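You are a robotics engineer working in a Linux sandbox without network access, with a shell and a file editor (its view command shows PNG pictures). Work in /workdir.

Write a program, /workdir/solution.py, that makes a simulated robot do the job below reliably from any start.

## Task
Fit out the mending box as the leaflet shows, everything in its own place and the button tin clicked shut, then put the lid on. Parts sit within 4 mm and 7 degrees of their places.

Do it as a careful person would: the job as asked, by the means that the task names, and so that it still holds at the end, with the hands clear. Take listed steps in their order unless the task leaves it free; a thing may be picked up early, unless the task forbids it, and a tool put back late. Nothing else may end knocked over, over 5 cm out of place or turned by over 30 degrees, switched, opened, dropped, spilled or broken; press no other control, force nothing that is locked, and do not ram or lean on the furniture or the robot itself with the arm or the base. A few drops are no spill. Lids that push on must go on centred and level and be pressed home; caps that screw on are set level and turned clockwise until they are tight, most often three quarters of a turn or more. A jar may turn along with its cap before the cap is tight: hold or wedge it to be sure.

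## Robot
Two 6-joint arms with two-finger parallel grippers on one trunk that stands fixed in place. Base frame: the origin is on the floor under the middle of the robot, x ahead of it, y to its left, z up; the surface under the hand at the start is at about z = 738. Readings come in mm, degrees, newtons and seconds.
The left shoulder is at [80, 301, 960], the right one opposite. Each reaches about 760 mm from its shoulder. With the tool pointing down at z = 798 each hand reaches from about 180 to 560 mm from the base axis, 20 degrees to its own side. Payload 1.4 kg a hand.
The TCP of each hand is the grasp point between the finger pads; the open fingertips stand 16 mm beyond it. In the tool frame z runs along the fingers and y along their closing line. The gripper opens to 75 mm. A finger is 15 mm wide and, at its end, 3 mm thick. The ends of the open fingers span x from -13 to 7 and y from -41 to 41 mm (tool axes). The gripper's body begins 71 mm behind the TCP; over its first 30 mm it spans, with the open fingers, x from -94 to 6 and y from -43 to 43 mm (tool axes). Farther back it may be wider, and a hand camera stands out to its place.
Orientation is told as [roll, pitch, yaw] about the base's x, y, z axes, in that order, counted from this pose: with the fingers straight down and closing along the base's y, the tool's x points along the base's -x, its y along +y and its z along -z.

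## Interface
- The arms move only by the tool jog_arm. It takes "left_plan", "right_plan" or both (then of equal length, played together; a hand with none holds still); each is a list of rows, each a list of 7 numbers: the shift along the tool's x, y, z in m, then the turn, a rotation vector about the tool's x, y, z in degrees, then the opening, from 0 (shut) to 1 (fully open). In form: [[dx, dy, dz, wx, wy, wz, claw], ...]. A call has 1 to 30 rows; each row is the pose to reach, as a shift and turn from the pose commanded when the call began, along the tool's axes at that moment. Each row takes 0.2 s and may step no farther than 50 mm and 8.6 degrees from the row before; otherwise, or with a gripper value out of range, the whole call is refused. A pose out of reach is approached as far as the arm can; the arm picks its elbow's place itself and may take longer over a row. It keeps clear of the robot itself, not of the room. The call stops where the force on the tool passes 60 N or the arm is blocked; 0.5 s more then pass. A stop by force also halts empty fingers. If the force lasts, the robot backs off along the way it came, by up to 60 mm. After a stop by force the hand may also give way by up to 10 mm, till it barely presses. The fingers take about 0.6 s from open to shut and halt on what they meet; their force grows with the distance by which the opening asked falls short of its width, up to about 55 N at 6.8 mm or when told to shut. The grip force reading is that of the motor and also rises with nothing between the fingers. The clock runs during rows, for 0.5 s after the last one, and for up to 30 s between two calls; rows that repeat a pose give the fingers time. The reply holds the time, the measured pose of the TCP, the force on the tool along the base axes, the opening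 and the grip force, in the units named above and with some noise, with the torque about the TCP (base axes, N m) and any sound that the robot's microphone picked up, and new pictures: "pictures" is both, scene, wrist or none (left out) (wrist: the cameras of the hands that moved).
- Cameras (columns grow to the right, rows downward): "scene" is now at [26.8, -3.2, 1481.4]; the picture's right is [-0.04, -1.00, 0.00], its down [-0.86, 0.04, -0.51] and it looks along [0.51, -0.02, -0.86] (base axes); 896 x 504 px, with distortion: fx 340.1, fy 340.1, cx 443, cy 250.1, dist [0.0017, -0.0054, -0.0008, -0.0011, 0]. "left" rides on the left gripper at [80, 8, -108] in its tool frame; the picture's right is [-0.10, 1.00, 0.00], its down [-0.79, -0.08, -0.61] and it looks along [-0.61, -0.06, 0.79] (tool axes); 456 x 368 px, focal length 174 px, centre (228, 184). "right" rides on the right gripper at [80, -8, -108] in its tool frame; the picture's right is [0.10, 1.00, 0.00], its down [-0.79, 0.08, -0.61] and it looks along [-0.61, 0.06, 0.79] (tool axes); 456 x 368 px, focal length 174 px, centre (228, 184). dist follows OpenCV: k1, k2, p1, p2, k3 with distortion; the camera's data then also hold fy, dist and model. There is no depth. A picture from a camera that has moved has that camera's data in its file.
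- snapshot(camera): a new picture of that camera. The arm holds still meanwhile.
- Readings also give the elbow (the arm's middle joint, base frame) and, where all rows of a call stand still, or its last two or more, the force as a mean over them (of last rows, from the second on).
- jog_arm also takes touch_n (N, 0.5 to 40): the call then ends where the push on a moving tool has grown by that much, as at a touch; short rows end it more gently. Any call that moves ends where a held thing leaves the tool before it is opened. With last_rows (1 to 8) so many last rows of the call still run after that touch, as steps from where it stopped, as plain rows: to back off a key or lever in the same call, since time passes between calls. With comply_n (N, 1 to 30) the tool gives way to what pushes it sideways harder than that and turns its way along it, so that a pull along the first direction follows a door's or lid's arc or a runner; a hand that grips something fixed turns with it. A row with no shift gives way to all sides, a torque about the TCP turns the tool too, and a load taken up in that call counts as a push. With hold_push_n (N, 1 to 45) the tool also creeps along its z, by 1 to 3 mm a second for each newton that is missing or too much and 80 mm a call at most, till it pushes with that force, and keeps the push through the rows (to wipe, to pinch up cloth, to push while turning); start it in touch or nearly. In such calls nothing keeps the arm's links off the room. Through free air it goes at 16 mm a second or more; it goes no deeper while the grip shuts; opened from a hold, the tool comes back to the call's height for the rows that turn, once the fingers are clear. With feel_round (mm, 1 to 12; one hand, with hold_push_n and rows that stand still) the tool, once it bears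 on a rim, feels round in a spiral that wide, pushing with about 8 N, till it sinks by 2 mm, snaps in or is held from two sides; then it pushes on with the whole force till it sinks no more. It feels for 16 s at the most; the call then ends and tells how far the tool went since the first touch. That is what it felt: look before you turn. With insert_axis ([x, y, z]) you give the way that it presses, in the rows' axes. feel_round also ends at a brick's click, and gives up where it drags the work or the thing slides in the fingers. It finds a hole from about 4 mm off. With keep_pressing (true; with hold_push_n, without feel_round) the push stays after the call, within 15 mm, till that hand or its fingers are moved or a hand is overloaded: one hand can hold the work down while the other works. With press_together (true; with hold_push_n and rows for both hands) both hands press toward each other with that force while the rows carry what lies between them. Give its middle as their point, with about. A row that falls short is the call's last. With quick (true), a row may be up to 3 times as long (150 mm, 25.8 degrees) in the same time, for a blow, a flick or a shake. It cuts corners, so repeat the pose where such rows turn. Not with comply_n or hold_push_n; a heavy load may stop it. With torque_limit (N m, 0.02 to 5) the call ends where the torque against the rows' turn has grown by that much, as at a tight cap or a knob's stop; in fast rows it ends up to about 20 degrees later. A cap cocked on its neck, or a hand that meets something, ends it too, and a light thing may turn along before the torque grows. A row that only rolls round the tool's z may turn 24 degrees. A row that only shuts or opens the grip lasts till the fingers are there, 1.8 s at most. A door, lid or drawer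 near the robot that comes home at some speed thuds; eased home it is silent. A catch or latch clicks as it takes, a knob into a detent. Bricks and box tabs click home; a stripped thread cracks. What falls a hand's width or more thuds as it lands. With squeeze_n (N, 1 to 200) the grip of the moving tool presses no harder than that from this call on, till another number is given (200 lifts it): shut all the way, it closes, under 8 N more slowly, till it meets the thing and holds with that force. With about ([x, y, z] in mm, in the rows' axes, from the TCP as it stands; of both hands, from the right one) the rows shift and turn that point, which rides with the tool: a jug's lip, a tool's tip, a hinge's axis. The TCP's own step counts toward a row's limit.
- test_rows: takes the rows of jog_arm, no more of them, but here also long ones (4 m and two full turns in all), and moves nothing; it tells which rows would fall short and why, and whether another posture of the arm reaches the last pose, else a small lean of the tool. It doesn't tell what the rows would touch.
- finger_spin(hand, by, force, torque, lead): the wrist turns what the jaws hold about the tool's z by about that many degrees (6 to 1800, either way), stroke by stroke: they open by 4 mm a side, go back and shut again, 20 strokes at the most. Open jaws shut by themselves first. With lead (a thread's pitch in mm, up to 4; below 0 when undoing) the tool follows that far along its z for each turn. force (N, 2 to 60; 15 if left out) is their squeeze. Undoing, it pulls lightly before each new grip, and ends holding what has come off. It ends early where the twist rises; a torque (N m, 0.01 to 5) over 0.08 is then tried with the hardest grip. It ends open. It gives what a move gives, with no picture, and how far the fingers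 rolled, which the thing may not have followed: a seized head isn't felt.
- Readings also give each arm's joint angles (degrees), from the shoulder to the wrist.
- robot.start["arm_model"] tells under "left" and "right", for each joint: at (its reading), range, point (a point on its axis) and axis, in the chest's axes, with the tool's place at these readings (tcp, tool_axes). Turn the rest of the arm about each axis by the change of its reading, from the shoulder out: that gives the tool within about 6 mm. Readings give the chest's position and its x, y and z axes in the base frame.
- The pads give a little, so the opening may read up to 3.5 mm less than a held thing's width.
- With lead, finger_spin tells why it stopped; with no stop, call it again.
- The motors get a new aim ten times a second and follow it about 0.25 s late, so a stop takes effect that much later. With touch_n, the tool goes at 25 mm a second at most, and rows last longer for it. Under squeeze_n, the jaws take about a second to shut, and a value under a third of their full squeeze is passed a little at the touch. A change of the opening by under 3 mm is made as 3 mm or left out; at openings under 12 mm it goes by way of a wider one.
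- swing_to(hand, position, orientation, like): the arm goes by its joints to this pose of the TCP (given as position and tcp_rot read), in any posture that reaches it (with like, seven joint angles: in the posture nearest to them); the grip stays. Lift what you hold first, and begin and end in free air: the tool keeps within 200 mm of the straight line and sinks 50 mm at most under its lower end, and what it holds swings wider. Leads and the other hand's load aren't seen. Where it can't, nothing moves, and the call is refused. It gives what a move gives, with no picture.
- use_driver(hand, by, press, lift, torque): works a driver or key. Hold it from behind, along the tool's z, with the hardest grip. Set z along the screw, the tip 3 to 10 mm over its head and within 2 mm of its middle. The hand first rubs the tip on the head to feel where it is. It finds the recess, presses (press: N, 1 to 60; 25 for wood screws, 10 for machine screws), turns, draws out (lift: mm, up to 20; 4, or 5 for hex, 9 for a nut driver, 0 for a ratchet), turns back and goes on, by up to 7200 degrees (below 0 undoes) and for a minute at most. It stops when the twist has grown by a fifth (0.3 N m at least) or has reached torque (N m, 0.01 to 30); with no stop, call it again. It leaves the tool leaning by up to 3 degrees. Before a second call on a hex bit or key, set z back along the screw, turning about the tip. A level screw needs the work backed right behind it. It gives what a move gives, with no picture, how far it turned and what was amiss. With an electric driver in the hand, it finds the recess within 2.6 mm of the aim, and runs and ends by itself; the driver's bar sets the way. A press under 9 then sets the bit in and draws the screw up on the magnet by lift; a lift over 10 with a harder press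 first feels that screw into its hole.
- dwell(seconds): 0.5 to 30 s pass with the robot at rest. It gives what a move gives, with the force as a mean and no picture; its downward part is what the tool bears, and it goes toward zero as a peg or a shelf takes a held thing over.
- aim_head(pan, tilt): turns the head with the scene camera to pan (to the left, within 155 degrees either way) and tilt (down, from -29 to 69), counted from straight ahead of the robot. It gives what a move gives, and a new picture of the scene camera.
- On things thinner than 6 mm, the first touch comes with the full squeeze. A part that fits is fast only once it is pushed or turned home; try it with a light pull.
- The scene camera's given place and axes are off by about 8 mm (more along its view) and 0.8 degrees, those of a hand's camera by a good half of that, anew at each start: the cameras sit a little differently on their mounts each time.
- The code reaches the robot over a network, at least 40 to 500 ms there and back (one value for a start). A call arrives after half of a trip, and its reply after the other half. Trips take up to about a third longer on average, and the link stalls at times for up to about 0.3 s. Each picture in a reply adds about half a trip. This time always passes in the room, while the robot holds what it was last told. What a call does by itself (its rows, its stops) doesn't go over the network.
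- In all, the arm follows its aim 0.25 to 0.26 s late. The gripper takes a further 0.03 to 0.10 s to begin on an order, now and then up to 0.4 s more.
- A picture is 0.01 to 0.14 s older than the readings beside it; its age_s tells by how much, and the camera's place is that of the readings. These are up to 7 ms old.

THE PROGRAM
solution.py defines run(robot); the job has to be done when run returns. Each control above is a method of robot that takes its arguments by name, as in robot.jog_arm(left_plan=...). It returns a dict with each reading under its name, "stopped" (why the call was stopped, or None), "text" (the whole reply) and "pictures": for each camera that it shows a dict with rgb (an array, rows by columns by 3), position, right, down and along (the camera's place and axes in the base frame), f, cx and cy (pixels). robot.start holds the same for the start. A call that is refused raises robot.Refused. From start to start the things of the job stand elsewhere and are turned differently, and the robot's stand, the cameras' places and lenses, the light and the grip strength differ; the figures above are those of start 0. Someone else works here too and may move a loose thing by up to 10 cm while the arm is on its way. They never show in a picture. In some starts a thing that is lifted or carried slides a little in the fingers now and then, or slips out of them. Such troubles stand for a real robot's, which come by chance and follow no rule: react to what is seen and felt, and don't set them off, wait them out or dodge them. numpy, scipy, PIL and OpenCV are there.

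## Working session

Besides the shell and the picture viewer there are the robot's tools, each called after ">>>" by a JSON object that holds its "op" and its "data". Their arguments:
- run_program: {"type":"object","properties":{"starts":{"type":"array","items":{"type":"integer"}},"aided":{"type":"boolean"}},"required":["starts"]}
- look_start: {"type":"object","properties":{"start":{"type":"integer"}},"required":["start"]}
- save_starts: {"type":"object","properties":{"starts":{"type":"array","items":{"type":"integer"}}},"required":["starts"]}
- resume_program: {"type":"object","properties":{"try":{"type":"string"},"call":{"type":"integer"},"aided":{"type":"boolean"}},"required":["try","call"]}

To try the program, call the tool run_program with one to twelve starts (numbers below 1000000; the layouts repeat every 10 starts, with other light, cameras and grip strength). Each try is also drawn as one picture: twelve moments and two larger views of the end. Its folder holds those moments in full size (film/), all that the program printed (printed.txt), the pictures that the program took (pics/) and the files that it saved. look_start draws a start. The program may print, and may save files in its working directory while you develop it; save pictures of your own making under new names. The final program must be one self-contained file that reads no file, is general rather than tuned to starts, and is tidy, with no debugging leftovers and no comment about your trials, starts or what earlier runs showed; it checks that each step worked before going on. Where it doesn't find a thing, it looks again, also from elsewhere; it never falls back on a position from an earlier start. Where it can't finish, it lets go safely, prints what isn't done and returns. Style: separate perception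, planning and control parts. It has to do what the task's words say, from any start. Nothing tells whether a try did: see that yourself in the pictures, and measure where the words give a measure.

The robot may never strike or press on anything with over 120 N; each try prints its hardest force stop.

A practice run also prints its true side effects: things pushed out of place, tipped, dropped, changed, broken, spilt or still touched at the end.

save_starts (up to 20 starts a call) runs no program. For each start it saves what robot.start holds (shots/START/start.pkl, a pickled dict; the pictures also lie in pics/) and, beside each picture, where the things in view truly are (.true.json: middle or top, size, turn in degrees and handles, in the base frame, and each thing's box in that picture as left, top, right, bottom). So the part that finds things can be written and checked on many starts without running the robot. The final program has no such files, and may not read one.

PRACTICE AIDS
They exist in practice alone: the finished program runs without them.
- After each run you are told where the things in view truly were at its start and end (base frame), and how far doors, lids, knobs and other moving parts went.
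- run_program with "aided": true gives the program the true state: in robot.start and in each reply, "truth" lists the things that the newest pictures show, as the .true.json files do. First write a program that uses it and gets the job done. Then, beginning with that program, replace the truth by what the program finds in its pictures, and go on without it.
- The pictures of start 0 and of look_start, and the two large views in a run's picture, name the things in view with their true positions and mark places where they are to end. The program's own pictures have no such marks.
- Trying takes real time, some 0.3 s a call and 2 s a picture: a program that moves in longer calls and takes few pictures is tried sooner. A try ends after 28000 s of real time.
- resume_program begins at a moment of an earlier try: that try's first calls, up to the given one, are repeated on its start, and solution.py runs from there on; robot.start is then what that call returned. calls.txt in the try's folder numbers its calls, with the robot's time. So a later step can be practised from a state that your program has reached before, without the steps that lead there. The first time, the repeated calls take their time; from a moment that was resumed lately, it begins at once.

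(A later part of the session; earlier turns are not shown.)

```bash
cd /workdir && sed -n 1,300p src/e_world.py
```

```text
USUAL_TABLE = 740.0
TINY, LONG, LARGE = 20, 80, 150
DOUBTFUL, SURE = 0.09, 0.25
ASKEW = 4.5
FAR = 680

# How far a pose may be off, as three shifts and three turns; between the fingers they are along the tool's axes.
LOOSE, SHIFTED, SEATED = (4, 4, 5, 10, 10, 10), (3, 3, 3, 0.3, 0.3, 1), (1.5, 1.5, 2.5, 3, 3, 3)
HELD, SLIPPED, SWIVELLED = (1.5, 1, 1.5, 0.15, 0.15, 0.15), (3, 1, 3, 1, 7, 1), (2, 2, 2, 6, 6, 6)


def resting(thing):
    slide = max(2 * thing.grain, 3.5)
    return slide, slide, 0.9, 0.3, 0.3, min(np.degrees(1.5 * slide / thing.reach), 12)


def nearer_side(thing):
    return min(SIDES, key=lambda side: length(thing.centre - SHOULDERS[side]))


def far_out(part):
    """Whether a small part lies where an arm barely reaches it."""
    return part.reach < LONG and length((part.centre - SHOULDERS[nearer_side(part)])[:2]) > FAR


def claim(body):
    """How strongly the pictures speak for a match, against one of another thing in its place."""
    return body.certainty * body.reach


def twins(a, b):
    """Whether two different things look the same."""
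    return a.name != b.name and a.paint == b.paint and a.reach == b.reach


def best(bodies):
    return max(filter(None, bodies), key=lambda body: body.merit, default=None)


def best_supported(bodies):
    return max(bodies, key=lambda body: body.support)


def disc(radius):
    shifts = grid((radius, 1), (radius, 1), (0, 1))
    return shifts[np.linalg.norm(shifts, axis=1) <= radius]


class World:
    """What is known about the things on the table, and how pictures add to it."""

    def __init__(self, start):
        self.start_afresh(start)

    def start_afresh(self, start):
        self.calibration = Calibration(start)
        self.box = Thing("box", box_solids())
        self.table, self.top = USUAL_TABLE, (np.abs(MAP[..., :2] - (480, 50)) < (330, 680)).all(-1)
        self.balance = dict.fromkeys(("scene", *SIDES), 1)
        self.trays, self.furniture, self.steps, self.parts = [], [], [], []

    def fixed(self):
        return [thing for thing in (self.box, PLATFORM, *self.trays, *self.furniture) if thing.T is not None]

    def fittings(self):
        """The pegs and stands on the notions tray."""
        return [Thing(tray.name, tray.solids[5:], tray.scale).at(tray.T) for tray in self.trays if tray.solids[5:]]

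    def known(self, but=None):
        return [part for part in self.parts if part.T is not None and (but is None or part.name != but.name)]

    def large(self):
        return [self.box] + self.trays + [part for part in self.known() if part.reach > LARGE]

    def over_box(self, body):
        return body.T is not None and (np.abs(self.box.inward(body.centre)[:2]) < self.box.corners.max(0)[:2]).all()

    def glazed(self):
        """Whether the lid is over the box; its glass dims and mirrors what is under it."""
        return self.over_box(self.parts[-1])

    def neighbours(self, thing):
        return [part for part in self.known(thing) if part.reach <= LARGE]

    def rivals(self, body):
        """The loose parts that are thought to be in the very room that a body takes up."""
        return [part for part in self.neighbours(body) if not part.seated and max(
            (clearance(a.samples(), [b], 5) < 1.5).mean() for a, b in ((body, part), (part, body))) > 0.3]

    def unsure(self):
        return [part for part in self.parts if part.certainty <= SURE and not part.seated]

    def perches(self, thing):
        """The loose parts that are wide and low enough for a small thing to rest on them."""
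        return [part for part in self.neighbours(thing) if thing.reach < LONG and not part.seated and part.certainty > SURE
                and (np.ptp(part.outward(part.corners), axis=0) * (1, 1, -1) > (40, 40, -25)).all()]

    def perch_under(self, point, thing):
        return next((perch for perch in self.perches(thing) if length((point - perch.centre)[:2]) < 0.9 * perch.reach), None)

    def ground(self, point, thing):
        """The height of what a thing would rest on at a point."""
        if perch := self.perch_under(point, thing):
            return perch.top
        for holder in self.trays + [self.box] * bool(self.parts):
            if (np.abs(holder.inward(point)[:2]) < holder.bounds[0, 1, :2]).all():
                return self.table + holder.bounds[0, 1, 2] * holder.scale
        return self.table

    def seat(self, part):
        return self.box.T @ part.seat

    def at_seat(self, part):
        """Whether a part's pose is that of its seat, as nearly as it can be seen; under its lid the box may have slid unseen."""
        home = part.at(part.likest(self.seat(part), part.T))
        strays = part.outward(part.corners) - home.outward(part.corners)
        if part.reach > LARGE:
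            return np.abs(strays).max() < 20 and -5 < strays[:, 2].min() and strays[:, 2].max() < 4
        return (length((part.centre - home.centre) / (3.5, 3.5, 5)) < 1 and part.gap(part.T, home.T)[1] < max(6, 150 / part.reach)
                and np.linalg.norm(strays, axis=1).max() < 8)

    def intruder(self, part):
        """A loose part that lies in the seat of this one, or in the way down to it."""
        way = np.vstack([part.at(raised(self.seat(part), height)).samples() for height in (0, part.mouth)])
        return next((body for body in self.known(part) if not body.seated and body.certainty > SURE
                     and clearance(way, [body], 5).min() < 2), None)

    def lookouts(self):
        """Places over which to look for something that is missing, the likeliest first."""
        holders = self.trays[:1] + [self.box]
        places = [holder.outward(np.multiply(holder.bounds[0, 1], corner)) for holder in holders
                  for corner in ((0.5, 0.5, 0), (-0.5, -0.5, 0), (0.6, -0.6, 0), (-0.6, 0.6, 0))]
        spread = MAP[::55, ::55][(self.top & (REACHES.min(0) < 700) & ~footprints(self.furniture + holders))[::55, ::55]]
        return places + sorted(spread, key=lambda place: length(place - holders[0].centre))

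    # ---- views

    def view(self, reply, camera):
        view = View(reply["pictures"][camera], camera, reply)
        view.rgb = view.rgb * self.balance[camera]
        return self.place_camera(view)

    def place_camera(self, view):
        """Gives the view the camera pose and the hands that the readings imply."""
        view.T, view.spotter, view.hands = self.calibration.camera_pose(view), None, []
        for side in SIDES:
            tool = self.calibration.true_tool(side, tool_read(view.reply, side))
            view.hands.append(hand_body(round(view.reply[side + "_grip_width"])).at(tool))
            view.hands += limb_bodies(side, tool) if side != view.camera else []
        return view

    def balance_colours(self, views):
        """Takes the colour cast of one camera from how it sees the lining of the empty box."""
        floor = self.box.outward(grid((120, 8), (70, 8), (0, 1)) + UP * FLOOR)
        seen = np.vstack([view.sample(view.project(floor)[None])[0][view.sees(floor, [self.box] + view.hands, 0.1)]
                          for view in views]) + 1
        cast = np.median(seen / seen.mean(1, keepdims=True), 0) * np.mean(PAINT["lining"]) / PAINT["lining"]
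        self.balance[views[0].camera] = gains = np.float32(cast ** -0.7)
        for view in views:
            view.rgb, view.spotter = view.rgb * gains, None

    def spotter(self, view, thing):
        backdrop = [body for body in self.fixed() + self.known() if body.reach > LARGE and body.name != thing.name] + view.hands
        if view.spotter is None or view.spotter.backdrop != backdrop:
            view.spotter = Spotter(view, backdrop, self.table, self.top)
        return view.spotter

    def in_view(self, part, view):
        """The share of the part that the view shows."""
        return view.sees(part.samples(), self.fixed() + self.known(part) + view.hands, 5).mean()

    # ---- the box as the measuring mark

    def overlooks_box(self, view):
        return view.eye[2] > self.table + 95 and length(view.eye - self.box.centre) < 480 and view.shows(view.project(self.box.centre))

    def register(self, view, swing=0.0, limit=40, least=0.35):
        """Fits the camera of a view to the box and learns from that; swing is how far its aim may be off."""
        expected = self.place_camera(view).T
        own = view.hands[0 if view.camera == "left" else -1] if view.camera in SIDES else None

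        def sight():
            hands = [body.at(view.T @ inverse(expected) @ body.T) if body is own else body for body in view.hands]
            return view, self.box, self.known() + self.trays + hands

        def aim(x):
            view.T = moved(expected, turn=x, about=own.outward((-44, 0, -100)) if own else None)

        def arrange(x):
            view.T = moved(guess, *(x * spreads).reshape(2, 3))

        if swing:
            search(aim, grid(*[(swing, swing / 10)] * 3), sight())
        guess, spreads = view.T, np.repeat((10.0, 3.0) if swing else (4.0, 1.0), 3)
        _, covariance, outlines = fit(arrange, 6, lambda: [sight()], (8, 6, 4, 2) if swing else (5, 2))
        view.agreement = agreement(outlines, 30)
        noise = 0.6 * covariance * np.outer(spreads, spreads) + np.diag(np.repeat((0.05, 0.01), 3)) ** 2
        view.surprise = self.calibration.learn(view, self.box, noise, limit) if view.agreement > least else np.inf
        self.move_box(self.calibration.box_pose)
        self.place_camera(view)
        view.registered = view.surprise < limit
        return view.registered

    def take_bearing(self, view):
        """Registers a view; if it does not fit, then either the arm is off or the box has moved."""
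        if self.glazed():
            return self.register(view) or view.agreement > 0.3
        covariance = self.calibration.covariance.copy()
        for distance, swing, least in ((0, 0, 0.35), (0.7, 0, 0.35), (3, 2, 0.4), (0, 7, 0.5), (15, 7, 0.5)):
            self.calibration.box_may_have_moved(distance)
            if self.register(view, swing, least=least):
                return True
            self.calibration.arm_may_be_off(view.camera)
        self.calibration.covariance = covariance
        return False

    def move_box(self, T):
        for part in self.known():
            if self.over_box(part):
                part.T = T @ inverse(self.box.T) @ part.T
        self.calibration.state[:4] = [*T[:3, 3], heading(T[:3, 0])]
        self.box.T, self.box.scale, self.table = self.calibration.box_pose, self.calibration.scale, T[2, 3]

    # ---- poses of single things

    def fitted(self, thing, T, views, spreads, axes=np.eye(3)):
        """The thing in the pose near T at which its edges fall on those in the views, of which the last counts as true."""
        body, views = thing.at(T), [copy.copy(view) for view in views]
        centre, cameras = body.centre, [view.T for view in views]

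        def arrange(x):
            body.T = moved(T, *(x[:6] * spreads).reshape(2, 3) @ axes.T, centre)
            for view, camera, shift in zip(views, cameras, x[6:].reshape(-1, 3)):
                view.T = moved(camera, shift * (0.25 if view.registered and views[-1].registered else 1.5))

        scenery = self.fixed() + self.known(thing)
        spans = (7, 5, 3, 2) if thing.reach > LONG else (3, 2) if views[-1].camera == "scene" else (6, 3, 2)
        outlines = fit(arrange, 3 + 3 * len(views), lambda: [(view, body, scenery + view.hands) for view in views], spans)[2]
        body.agreement = agreement(outlines, 4)
        body.support = (body.agreement - 0.3) * sum(map(len, outlines))
        return body

    def rated(self, body, views):
        """Notes on a fitted body how much of the pictures it explains, and how certain that makes it."""
        rivals = self.rivals(body)
        others = [part for part in self.neighbours(body) if part not in rivals]
        areas = [Patch(self.spotter(view, body), body, body.centre, others, 0).match(body.T)[:2]
                 for view in views if view.shows(view.project(body.centre))]
        explained, in_view = np.sum(areas + [(0, 0)], 0)
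        if body.reach > LONG or self.perch_under(body.centre, body):
            explained = max(explained, in_view * (body.agreement - (0.45 if body.reach > LONG else 0.35)))
        body.merit = explained * (max(2 * body.agreement - 0.45, 0.01) if body.reach < TINY else body.agreement + 0.15)
        body.certainty = body.merit / (in_view + 0.15 * body.reach ** 2)
        stronger = [part for part in self.neighbours(body) if claim(part) > claim(body) or part.seated]
        if any(twins(body, part) and part.certainty > SURE for part in rivals):
            body.merit = body.certainty = 0.0
        if body.merit > 0 and (set(rivals) & set(stronger) or clearance(body.samples(), self.furniture + stronger, 5).min() < -1):
            body.merit, body.certainty = 0.35 * body.merit, 0.35 * body.certainty
        return body

    def accept(self, part, body):
        """Takes a match for the part, and drops the weaker ones of other parts in its place."""
        for rival in self.rivals(body):
            if claim(rival) < claim(body):
                rival.forget()
        part.T, part.certainty = body.T, body.certainty

    def rested(self, thing, T, view):
        """The nearest resting pose, at the same place in the view, and how many mm it differs from T."""
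        ups = np.array([(rest @ thing.symmetries)[:, 2, :3] for rest in thing.rests]).reshape(-1, 3) @ T[:3, :3].T
        up, centre = ups[ups[:, 2].argmax()], thing.at(T).centre
        T = moved(T, turn=unit(np.cross(up, UP)) * angle_between(up, UP), about=centre)
        drop, ray = self.ground(centre, thing) - thing.at(T).foot, unit(centre - view.eye)
        shift = np.r_[ray[:2] * drop * ray[2] / max(ray[2] ** 2, 0.3), drop]
        return moved(T, shift), np.hypot(drop, np.radians(angle_between(up, UP)) * min(thing.reach, 40))

    def refined(self, thing, T, views):
        """The thing fitted and rated near T: at rest on the ground, unless the pictures show that it leans or lies higher."""
        level, off = self.rested(thing, T, views[-1])
        still = self.rated(self.fitted(thing, level, views, resting(thing)), views)
        if off > ASKEW or len(views) > 1:
            free = self.rated(self.fitted(thing, T if off > ASKEW else still.T, views, LOOSE), views)
            if self.rested(thing, free.T, views[-1])[1] > ASKEW and free.merit > still.merit + (off <= ASKEW) * 0.1 * abs(still.merit):
                return free
        return still

    def spotted(self, thing, views, area):
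        """The best match for the thing within an area of the table, as seen in the last view; None if there is none."""
        spotter, matches = self.spotter(views[-1], thing), []
        others = [part for part in self.neighbours(thing) if part not in self.unsure()]
        ways = thing.ways_to_rest(np.degrees(3 * thing.grain / thing.reach))
        middle = np.mean([thing.at(rest).centre[2] - thing.at(rest).foot for rest in thing.rests])
        for place in spotter.places(thing, self.table + middle + 3, others, area, 5 if thing.reach < LARGE else 8):
            patch = Patch(spotter, thing, place, others, max(0.55 * thing.reach, 12))
            foot = [*place[:2], self.ground(place, thing) if isinstance(thing, Part) else self.table]
            found = sorted((patch.match(thing.standing(way, foot)) for way in ways), key=lambda match: -match[0])
            matches += [match for k, match in enumerate(found[:12]) if all(
                thing.gap(match[2], better[2])[1] > 40 for better in found[:k])]
```

```bash
cd /workdir && sed -n 300,600p src/e_world.py
```

```text
                thing.gap(match[2], better[2])[1] > 40 for better in found[:k])]
        bodies, least = [], 0
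        for gain, _, T in sorted(matches, key=lambda match: -match[0]):
            if gain > least and len(bodies) < 5 and (area & round_about([thing.at(T).centre], 15)).any():
                bodies.append(self.refined(thing, T, views))
                least = max(least, gain * (0.45 if bodies[-1].agreement > 0.6 else 0.15))
        if not any(body.certainty > SURE for body in bodies):
            bodies += self.perched(thing, views, area)
        return best(bodies)

    def slid(self, thing, T, view, shifts):
        """The pose under that one of many shifts at which the thing's edges fall best on those of a view."""
        def arrange(shift):
            body.T = moved(T, shift)

        body = thing.at(T)
        search(arrange, shifts, (view, body, self.fixed() + self.known(thing) + view.hands))
        return body.T

    def any_way_up(self, thing, place, radius, views):
        """The thing in each way that it can rest near a place, fitted by its edges."""
        starts = [self.slid(thing, thing.standing(way, place), views[-1], disc(radius)) for way in thing.ways_to_rest(30)]
        return [self.fitted(thing, T, views, resting(thing)) for T in starts]

    def perched(self, thing, views, area):
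        """The best match for a thing on top of each other one in an area, by its edges, since the two may be of one colour."""
        return [self.rated(best_supported(self.any_way_up(thing, (*perch.centre[:2], perch.top), 0.8 * perch.reach, views)), views)
                for perch in self.perches(thing) if length(perch.centre - views[-1].eye) < 400
                and (area & round_about([perch.centre], perch.reach)).any() and self.in_view(perch, views[-1]) > 0.5]

    def shifted(self, part, view, far):
        """The part where one view shows it, whose camera may stand so far off from where it is thought to be."""
        T, ray = self.slid(part, part.T, view, disc(far) @ view.T[:3, :3].T), unit(part.centre - view.eye)
        return best_supported(self.fitted(part, moved(T, ray * share * far), [view], SHIFTED) for share in (-0.6, -0.3, 0, 0.3, 0.6))

    def displaced(self, part, view):
        """The best match near a part's pose in one view.

        Its edges alone, or a match on the same line of sight, are enough to confirm a part that was known to be there.
        """
        near = self.rated(self.shifted(part, view, 10), [view])
        near.certainty = max(near.certainty, min(0.9 * part.certainty, near.agreement - 0.45, 0.75 * SURE))
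        far = self.spotted(part, [view], round_about([part.centre], part.reach + 20))
        if far and length(np.cross(far.centre - near.centre, unit(near.centre - view.eye))) < 7 and part.reach < TINY:
            near.certainty = max(near.certainty, far.certainty)
        return far if far and far.certainty > near.certainty else near

    def steady(self, part, views):
        """Learns how far a stretched arm stands off its reading, from where its view, the last, shows a far part at rest."""
        view = views[-1]
        if far_out(part) and self.calibration.stretch(view.camera) > 0.2 and not view.registered:
            body = self.shifted(part, view, 28)
            if body.agreement > 0.55:
                self.calibration.hand_is_off(view.camera, (part.centre - body.centre) * (1 if len(views) > 1 else UP))
                self.place_camera(view)
        return views

    def review(self, part, views):
        """Fits a loose part anew to the views that show it, and forgets its place if it is not there."""
        shares = [self.in_view(part, view) for view in views]
        views = [view for view, share in zip(views, shares) if share > 0.3]
        if part.parked or not views:
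            return part.parked
        body = self.refined(part, part.T, views)
        if body.certainty < (SURE if body.agreement < 0.65 else DOUBTFUL):
            body = best([body, self.spotted(part, views, round_about([part.centre], part.reach + 20))])
        if body.agreement < 0.6 and len(views) > 1:
            ray = unit(views[-1].eye - body.centre)
            body = best([body] + [self.refined(part, moved(body.T, ray * nearer), views) for nearer in (9, 18, 30)])
        if body.certainty < 0.8 * min(part.certainty, SURE):
            alone = self.displaced(part, views[-1])
            body = alone if alone.certainty > 1.5 * body.certainty else body
        if part.turns == ROUND and not part.reversible and self.rested(part, body.T @ part.flip, views[-1])[1] < ASKEW:
            body = best([body, self.refined(part, body.T @ part.flip, views)])
        if body.certainty > DOUBTFUL:
            self.accept(part, body)
        elif max(shares) > 0.6:
            part.forget()
        return body.certainty > DOUBTFUL

    def scrutinise(self, part, views):
        """Looks for a tiny part in each view, as one alone may mislead, and takes the pose that fits them all best."""
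        area = round_about([part.centre], 50)
        body = best([self.refined(part, part.T, views)] + [self.spotted(part, views[k:] + views[:k], area) for k in range(len(views))])
        place = (*body.centre[:2], self.ground(body.centre, part))
        body = best([body] + [self.rated(rival, views) for rival in self.any_way_up(part, place, 7, views)])
        if body.certainty > DOUBTFUL:
            self.accept(part, body)
        else:
            part.forget()

    def review_tray(self, views):
        """Fits the notions tray to close views, which place its pegs and stands better than the head's."""
        for tray in self.trays[:1]:
            body = self.fitted(tray, tray.T, views, (2.5, 2.5, 0.2, 0.03, 0.03, 0.8))
            tray.T = pose((*body.T[:2, 3], self.table), UP * heading(body.T[:3, 0])) if body.agreement > 0.5 else tray.T

    def search_for(self, parts, views, area=True):
        """Looks for parts in the last view. The strongest match counts first; those that it bears on are then looked for again."""
        def match(part):
            free = grown(self.top, 12 if part.reach < LONG else -20) & ~grown(footprints(self.furniture), 8) & (REACHES.min(0) < 780)
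            body = self.spotted(part, views, area & free & ~round_about(part.examined, 22))
            if body and all(length(body.centre - place) > 12 for place in part.examined) and body.certainty > max(part.certainty, DOUBTFUL):
                matches[part] = body

        matches, eye = {}, views[-1].eye
        for part in parts:
            match(part)
        while matches:
            part = max(matches, key=lambda found: claim(matches[found]))
            before = self.known()
            self.accept(part, matches.pop(part))
            crossed = [found for found, body in matches.items()
                       if length(np.cross(body.centre - eye, unit(part.centre - eye))) < 0.8 * (body.reach + part.reach)]
            for again in crossed + [ousted for ousted in before if ousted.T is None and ousted not in crossed]:
                matches.pop(again, None)
                match(again)

    def notch_side(self, part, views):
        """Above zero if a divider's notch shows where its pose has it, below zero if it shows at the other end."""
        evidence = 0.0
        for view in views:
            face = 2.1 * np.sign(part.inward(view.eye)[1])
            spots = np.array([[[(end * part.notch + x, face, z) for x in np.arange(-8, 8.1)] for z in np.arange(13, 20.1)]
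                              for end in (1, -1)])
            points = part.outward(spots.reshape(-1, 3))
            rows = view.sees(points, self.fixed() + self.known(part) + view.hands, 1).reshape(spots.shape[:3]).all((0, 2))
            if rows.sum() > 2:
                strips = np.log(view.sample(view.project(points)[None]).reshape(spots.shape)[:, rows] + 20)
                profile = np.median(strips - strips[:, :, [0, 1, -2, -1]].mean(2, keepdims=True), 1)
                evidence -= np.diff(np.linalg.norm(profile, axis=-1)[:, 4:-4].max(1))[0]
        return evidence

    def in_hand(self, part, tool, views):
        """The held part fitted to the views, or None if they do not show it between the fingers.

        The smaller the part, the more plainly they have to show it before it counts as having slipped.
        """
        def better(body, starts, spreads, doubt=0.03):
            rival = max((self.fitted(part, T, views, spreads, tool[:3, :3]) for T in starts), key=lambda b: b.agreement)
            return rival if rival.agreement > max(body.agreement, 0.33) + doubt + 3.6 / part.reach else body

        ray = unit(part.centre - views[-1].eye)
        body = self.fitted(part, part.T, views, HELD, tool[:3, :3])
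        body = better(body, [moved(part.T, ray * far) for far in (-4, 4)], HELD)
        body = better(body, [body.T], SLIPPED)
        if part.swivels:
            pinch, level = carry(body.T, part.pinches[0][0]), body.T[:3, :3].T
            starts = [moved(body.T, turn=turn, about=pinch) for turn in np.vstack([0 * UP, 9 * ring(6), 20 * ring(10)]) @ level]
            body = best_supported(self.fitted(part, T, views, SWIVELLED, tool[:3, :3]) for T in starts)
        if body.agreement < 0.6:
            slips = [moved(part.T, turn=tool[:3, 1] * angle, about=carry(tool, (0, 0, 8))) for angle in
                     np.array([-1, -0.6, -0.35, -0.15, 0.15, 0.35, 0.6, 1]) * min(2400 / part.reach, 70)]
            slips += [moved(part.T, way * far) for way in (-UP, tool[:3, 0], -tool[:3, 0]) for far in (6, 13)]
            body = better(body, slips, SLIPPED, 0.08)
        return body if body.agreement > 0.35 else None

    def seen_through(self, body, views):
        """The share of the edges that a body in the box would hide and that the views show all the same."""
        shown, scenery = [np.zeros(6)], self.fixed() + self.known(body)
        behind = [self.box] + [part for part in self.neighbours(body) if length(part.centre - body.centre) < body.reach]
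        for view, thing in itertools.product(views, behind):
            outline = Outline(view, thing, scenery + view.hands)
            if len(outline):
                outline.match(2)
                sides = view.rays(np.vstack([outline.pixels + 1.5 * side * outline.normals for side in (-1, 1)]))
                points = thing.outward(outline.points)
                covered = (trace([body], view.eye, sides)[0].reshape(2, -1) < np.linalg.norm(points - view.eye, axis=1)).all(0)
                shown.append(outline.confirmed()[covered])
        return np.concatenate(shown).mean()

    def check_seat(self, part, views):
        """Notes and returns whether the views show the part in its place."""
        seat = self.seat(part)
        home, astray = self.fitted(part, seat, views, SEATED), self.fitted(part, part.T, views, LOOSE)
        body = astray if astray.agreement > home.agreement + 0.12 else home
        shown = body.agreement > max(self.seen_through(body, views) + 0.15, 0.25)
        part.T, part.seated = body.T if shown else part.T, shown and self.at_seat(body)
        return part.seated

    # ---- the table as a whole

    def mapped(self, views, feature, height=0):
        """The cells of the table's map in which any of the views shows a feature."""
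        spotters = [self.spotter(view, self.box) for view in views]
        return np.any([spotter.mapped(getattr(spotter, feature), self.table + height) for spotter in spotters], 0)

    def bare_cells(self, views, radius):
        """The cells in which the bare table shows, in patches of at least some radius."""
        return grown(grown(self.mapped(views, "bare"), -radius), radius)

    def find_top(self, views):
        """Maps the table's top from views of the head's camera."""
        bare, taken = self.bare_cells(views, 9), footprints(self.large())
        values = np.select([taken, bare, self.mapped(views, "vivid"), self.mapped(views, "clear")], [2, 1, 0.1, -0.25], -0.01)
        self.top = best_rectangle(values, self.box.centre)
        for view in views:
            view.spotter = None

    def find_large(self, thing, views):
        return best(self.spotted(thing, [view], grown(self.top, -60)) for view in views)

    def find_box(self, views):
        box = self.find_large(self.box, views)
        if box is None:
            return False
        self.calibration.box_may_have_moved(30)
        self.move_box(raised(box.T, self.table - box.T[2, 3]))
        return sum(self.register(view, 2, np.inf) for view in views) > 0

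    def find_box_again(self, views):
        """Looks whether the box has been moved farther than the hands' cameras can follow."""
        self.calibration.box_may_have_moved(3)
        if not any([self.register(view, 1, least=0.5) for view in views]):
            box = self.find_large(self.box, views)
            if box and box.agreement > 0.35:
                self.calibration.box_may_have_moved(10)
                T = max((box.T, box.T @ spin(180)), key=lambda T: T[:3, 0] @ self.box.T[:3, 0])
                self.move_box(raised(T, self.table - T[2, 3]))
                for view in views:
                    self.register(view, 2)

    def survey(self, views):
        """Once the box is found, finds the other large things in views of the head's camera."""
        self.steps = leaflet_steps(self.box.scale)
        self.parts, self.trays, self.furniture = sum(self.steps, []), [], []
        lid = self.find_large(self.parts[-1], [self.place_camera(view) for view in views])
        if lid:
            self.parts[-1].T, self.parts[-1].certainty = lid.T, DOUBTFUL
        self.find_notions_tray(views)
        self.find_top(views)
        self.find_plain_tray(views)
        self.find_furniture(views)

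    def find_notions_tray(self, views):
        tray = Thing("notions tray", notions_tray_solids(), self.box.scale)
        tray.grain = 8.0
        tray = self.find_large(tray, views)
        if tray is None:
            return
        self.trays = [tray]
        fittings, = self.fittings()
        tray.T = max((tray.T, tray.T @ spin(180)), key=lambda T: self.fitted(fittings, T, views, resting(fittings)).agreement)
        tray.T = self.fitted(tray, tray.T, views, resting(tray)).T

    def find_plain_tray(self, views):
        """The other tray is known by having the colour of the first, which shows in patches between the things on it."""
        free = grown(self.top, -10) & ~grown(footprints(self.trays + [self.box]), 15)
        alike = grown(self.mapped(views, "like_tray", TRAY_FLOOR) & free, -5)
        laden = grown(free & ~self.bare_cells(views, 9), -9)
        for cells in pieces(alike, grown(alike, 45) | grown(alike, 100) & laden)[:1]:
            middle, size, angle = cv2.minAreaRect(np.float32(cells[:, :2]))
            if min(size) > 150:
                self.trays.append(Body("tray", tray_solids(np.add(size, 10) / 2), pose((*middle, self.table), UP * angle)))

    def find_furniture(self, views):
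        """What is large and not yet known is the leaflet or the basket, whichever fits better, or else some other heap."""
        hidden = covered(views[0].on_level(views[0].project(body.outward(body.corners)), self.table) for body in self.large())
        unknown = grown(self.top & self.mapped(views, "clear") & ~self.bare_cells(views, 13) & ~grown(hidden, 6), -20)
        cores = grown(unknown, -30)
        for cells in pieces(cores, grown(cores, 30)):
            area = grown(grown(covered([cells]), 45) & unknown, 20)
            guesses = [self.leaflet_behind(MAP[area]), *self.baskets_behind(MAP[area])]
            found = best(self.sized(guess, views[::step]) for guess in guesses for step in (1, -1))
            self.furniture.append(found or Body("heap", heap_solids(corners_of(MAP[area])), pose(UP * self.table)))

    def leaflet_behind(self, cells):
        """A leaflet that would hide these cells: it stands on their longest side that faces the robot."""
        corners = corners_of(cells)
        inward = np.cross(UP, np.roll(corners, -1, 0) - corners)
        T = spin(heading(inward[inward[:, 0].argmax()]))
        xs, ys, _ = (cells @ T[:3, :3]).T
        foot = ys[xs < xs.min() + 25]
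        return Body("leaflet", leaflet_solids(), T @ pose((xs.min(), (foot.min() + foot.max()) / 2, self.table)))

    def baskets_behind(self, cells):
        """Baskets that would hide these cells: they stand, one way or the other, in their nearest corner."""
        basket, corners = Body("basket", basket_solids()), cv2.boxPoints(cv2.minAreaRect(np.float32(cells[:, :2])))
        corners = np.c_[np.roll(corners, -np.linalg.norm(corners, axis=1).argmin(), 0), np.full(4, self.table)]
        sides = unit(corners[1::2] - corners[0])
        return [basket.at(pose(corners[0] + basket.corners.max(0)[:2] @ axes, UP * heading(axes[0]))) for axes in (sides, sides[::-1])]

    def sized(self, guess, views):
        """A large body fitted in place and size from a rough guess, or None if the views do not bear it out."""
        body = guess.at(guess.T)

        def arrange(x):
            body.T, body.scale = T @ pose((8 * x[0], 8 * x[1], 0), (0, lean * x[2], 2 * x[3])), scale + 0.03 * x[4]

        sights, lean = [(view, body, self.fixed() + view.hands) for view in views], 2 * (body.paint == "paper")
        for reach in (8, 5):
            T, scale = body.T, body.scale
            search(arrange, grid((0.6 * reach, 0.75), (reach, 0.75), (0, 1), (reach, 1), (reach / 2, 0.66)), sights[0])
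        T, scale = body.T, body.scale
        body.merit = agreement(fit(arrange, 5, lambda: sights, (6, 4, 2))[2], 4)
        return body if abs(body.scale - 1) < 0.25 and body.merit > 0.45 else None
```

```bash
cd /workdir && cat dev/rp.py; sed -n 1,200p dev/hooks.py
```

```text
"exec this: replay helpers.  job=replay('006_start5',ck=None,until=N)"
exec(open('/workdir/dev/dv.py').read())
STOP_AT=RESUME=None;MAXBAD=99
exec(compile(open('/workdir/dev/wrap.py').read(),'/workdir/dev/wrap.py','exec'))
D.pics=False;D.log=sys.stdout
def rdir(run): return sorted(glob.glob(f'/workdir/runs/{run}*'),key=len)[0]
@functools.lru_cache(2)
def records(run):
    R={};f=open(rdir(run)+'/rec.pkl','rb')
    try:
        while True: r=pickle.load(f);R[r[0]]=r[1:]
    except Exception: return R
def reply(run,n): return _unpack(records(run)[n][2])
class End(BaseException): pass
class Replay:
    Refused=ValueError
    def __init__(s,run,until): s.run,s.until,s.start=run,until,reply(run,0)
    def __getattr__(s,name):
        def call(**kw):
            if D.n>=s.until or D.n+1 not in records(s.run): raise End
            n0,k0,o=records(s.run)[D.n+1]
            if n0!=name or set(k0)!=set(kw): LOG('DIVERGED',n0,list(k0),name,list(kw));raise End
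            o=_unpack(o);_seen(name,kw,o);return o
        return call
def ckpt(run,n):
    c=max(k for k in (int(os.path.basename(f)[2:-4]) for f in glob.glob(rdir(run)+'/ck*.pkl')) if k<=n)
    job=_load(f'{rdir(run)}/ck{c}.pkl',Replay(run,n));refresh(job);return job
def replay(run,until,fresh=False):
    try:
        if fresh: D.n=0;job=Job(Replay(run,until));job.get_bearings()
        else: job=ckpt(run,until-1)
        job.fit_out()
    except End: pass
    return job
def forward(job,run,upto):
    "advance the calibration through recorded calls without replaying decisions; returns {n:[views]}"
    V={};w=job.world
    for n in range(D.n+1,upto+1):
        o=reply(run,n);D.n=n;job.arms.reply=o
        for t in o.get('truth') or []: D.truth[t['name']]=[u for u in o['truth'] if u['name']==t['name']];D.fresh[t['name']]=n
        for c in SIDES: w.calibration.travelled(c,tool_read(o,c))
        for c in o['pictures']:
            v=w.view(o,c);V.setdefault(n,[]).append(v)
            if c!='scene' and w.overlooks_box(v): w.register(v)
    return V
def _sh(p):
    L=D.truth.get(_tn(p.name));e=min(length(p.centre-t['centre']) for t in L) if L and p.T is not None else 0
    return ''.join(x[:3].capitalize() for x in p.name.replace('needle ','').split())+f':{p.certainty*100:.0f}'+f'!{e:.0f}'*(e>7)
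_hook(World,'register',lambda s,r,v,*a,**k:f'{v.camera} agr {v.agreement:.2f} surprise {v.surprise:.1f} box {s.calibration["box"]} scale {s.box.scale:.3f}')
_hook(World,'review',lambda s,r,p,V:_ov('review',p,V,s) or f'{p.name} {r} {_st(p)}')
_hook(World,'search_for',lambda s,r,P,*a:' '.join(_sh(p) for p in P))
_hook(World,'notch_side',lambda s,r,p,V:f'{r:.2f}')
_hook(World,'survey',lambda s,r,V:str([(b.name,b.centre.round().tolist()) for b in s.fixed()+s.known()]))
_hook(World,'in_hand',lambda s,r,p,T,V:_ov('held',r or p,V,s) or (f'{p.name} agr {r.agreement:.2f} moved(tool) {(difference(r.T,p.T).reshape(2,3)@T[:3,:3]).ravel()} off seat {difference(p.likest(r.T,s.seat(p)),s.seat(p))} own-only {difference(s.fitted(p,p.T,V[-1:],HELD,T[:3,:3]).T,r.T) if len(V)>1 else 0} {_st(r).split("terr")[-1]}' if r else 'NONE'))
_hook(World,'check_seat',lambda s,r,p,V:_ov('seat',p,V,s) or f'{p.name} {r} '+('None' if p.T is None else f'off {difference(p.likest(p.T,s.seat(p)),s.seat(p))} {_st(p)}'))
_hook(World,'seen_through',lambda s,r,b,V:f'{r:.2f} agr {b.agreement:.2f}')
_hook(Planner,'pick',lambda s,r,p,*a:f'{p.name} cost {r[0]:.1f} {r[1]} {_tl(r[2])} width {r[3]} stations {len(r[4])}')
_hook(Planner,'put',lambda s,r,p,*a:f'cost {r[0]:.1f} {_tl(r[2])} '+(f'onward {r[1].onward:.1f} tilt {angle_between(r[1].T[:3,2],UP):.0f}' if r[1] else ''))
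_hook(Planner,'hindrance',lambda s,r,p:r and r.name)
_hook(Planner,'viewpoint',lambda s,r,side,*a:f'{side} cost {r[0]:.1f} {_tl(r[1])}')
_hook(Planner,'path',lambda s,r,side,*a:r[1]<=18 and f'{side} room {r[1]:.0f}')
_hook(Job,'sink',lambda s,r,T,*a:f'{r} {s.arms.load.part.centre-s.arms.load.part.at(T).centre}')
_hook(Arms,'snagged',lambda s,r:r and 'SNAGGED')
_hook(Arms,'strain',lambda s,r:r>3.5 and f'{r:.1f} z {s.tool(s.load.side)[2,3]:.1f} grip {s.load.grip[:3,3]} '+str([(D.truth[k][0]['centre'],D.truth[k][0]['foot_top_z']) for k in ('mending box lid','divider tray') if k in D.truth and s.load.part.reach>LARGE]))
_hook(Arms,'droop',lambda s,r,*a:f'{r.ravel()}')
_hook(Arms,'lower',lambda s,r,*a:f'{r:.1f}')
for _n in('hover','take','bring','insert','dip','set_down','press_home','check','find','recover','advance','inspect'): _hook(Job,_n,before=lambda s,*a,_n=_n:LOG('>',_n))
_hook(Job,'attempt',before=_ck)
_hook(World,'scrutinise',lambda s,r,p,V:_ov('review',p,V,s) or f'{p.name} {_st(p)}')
```

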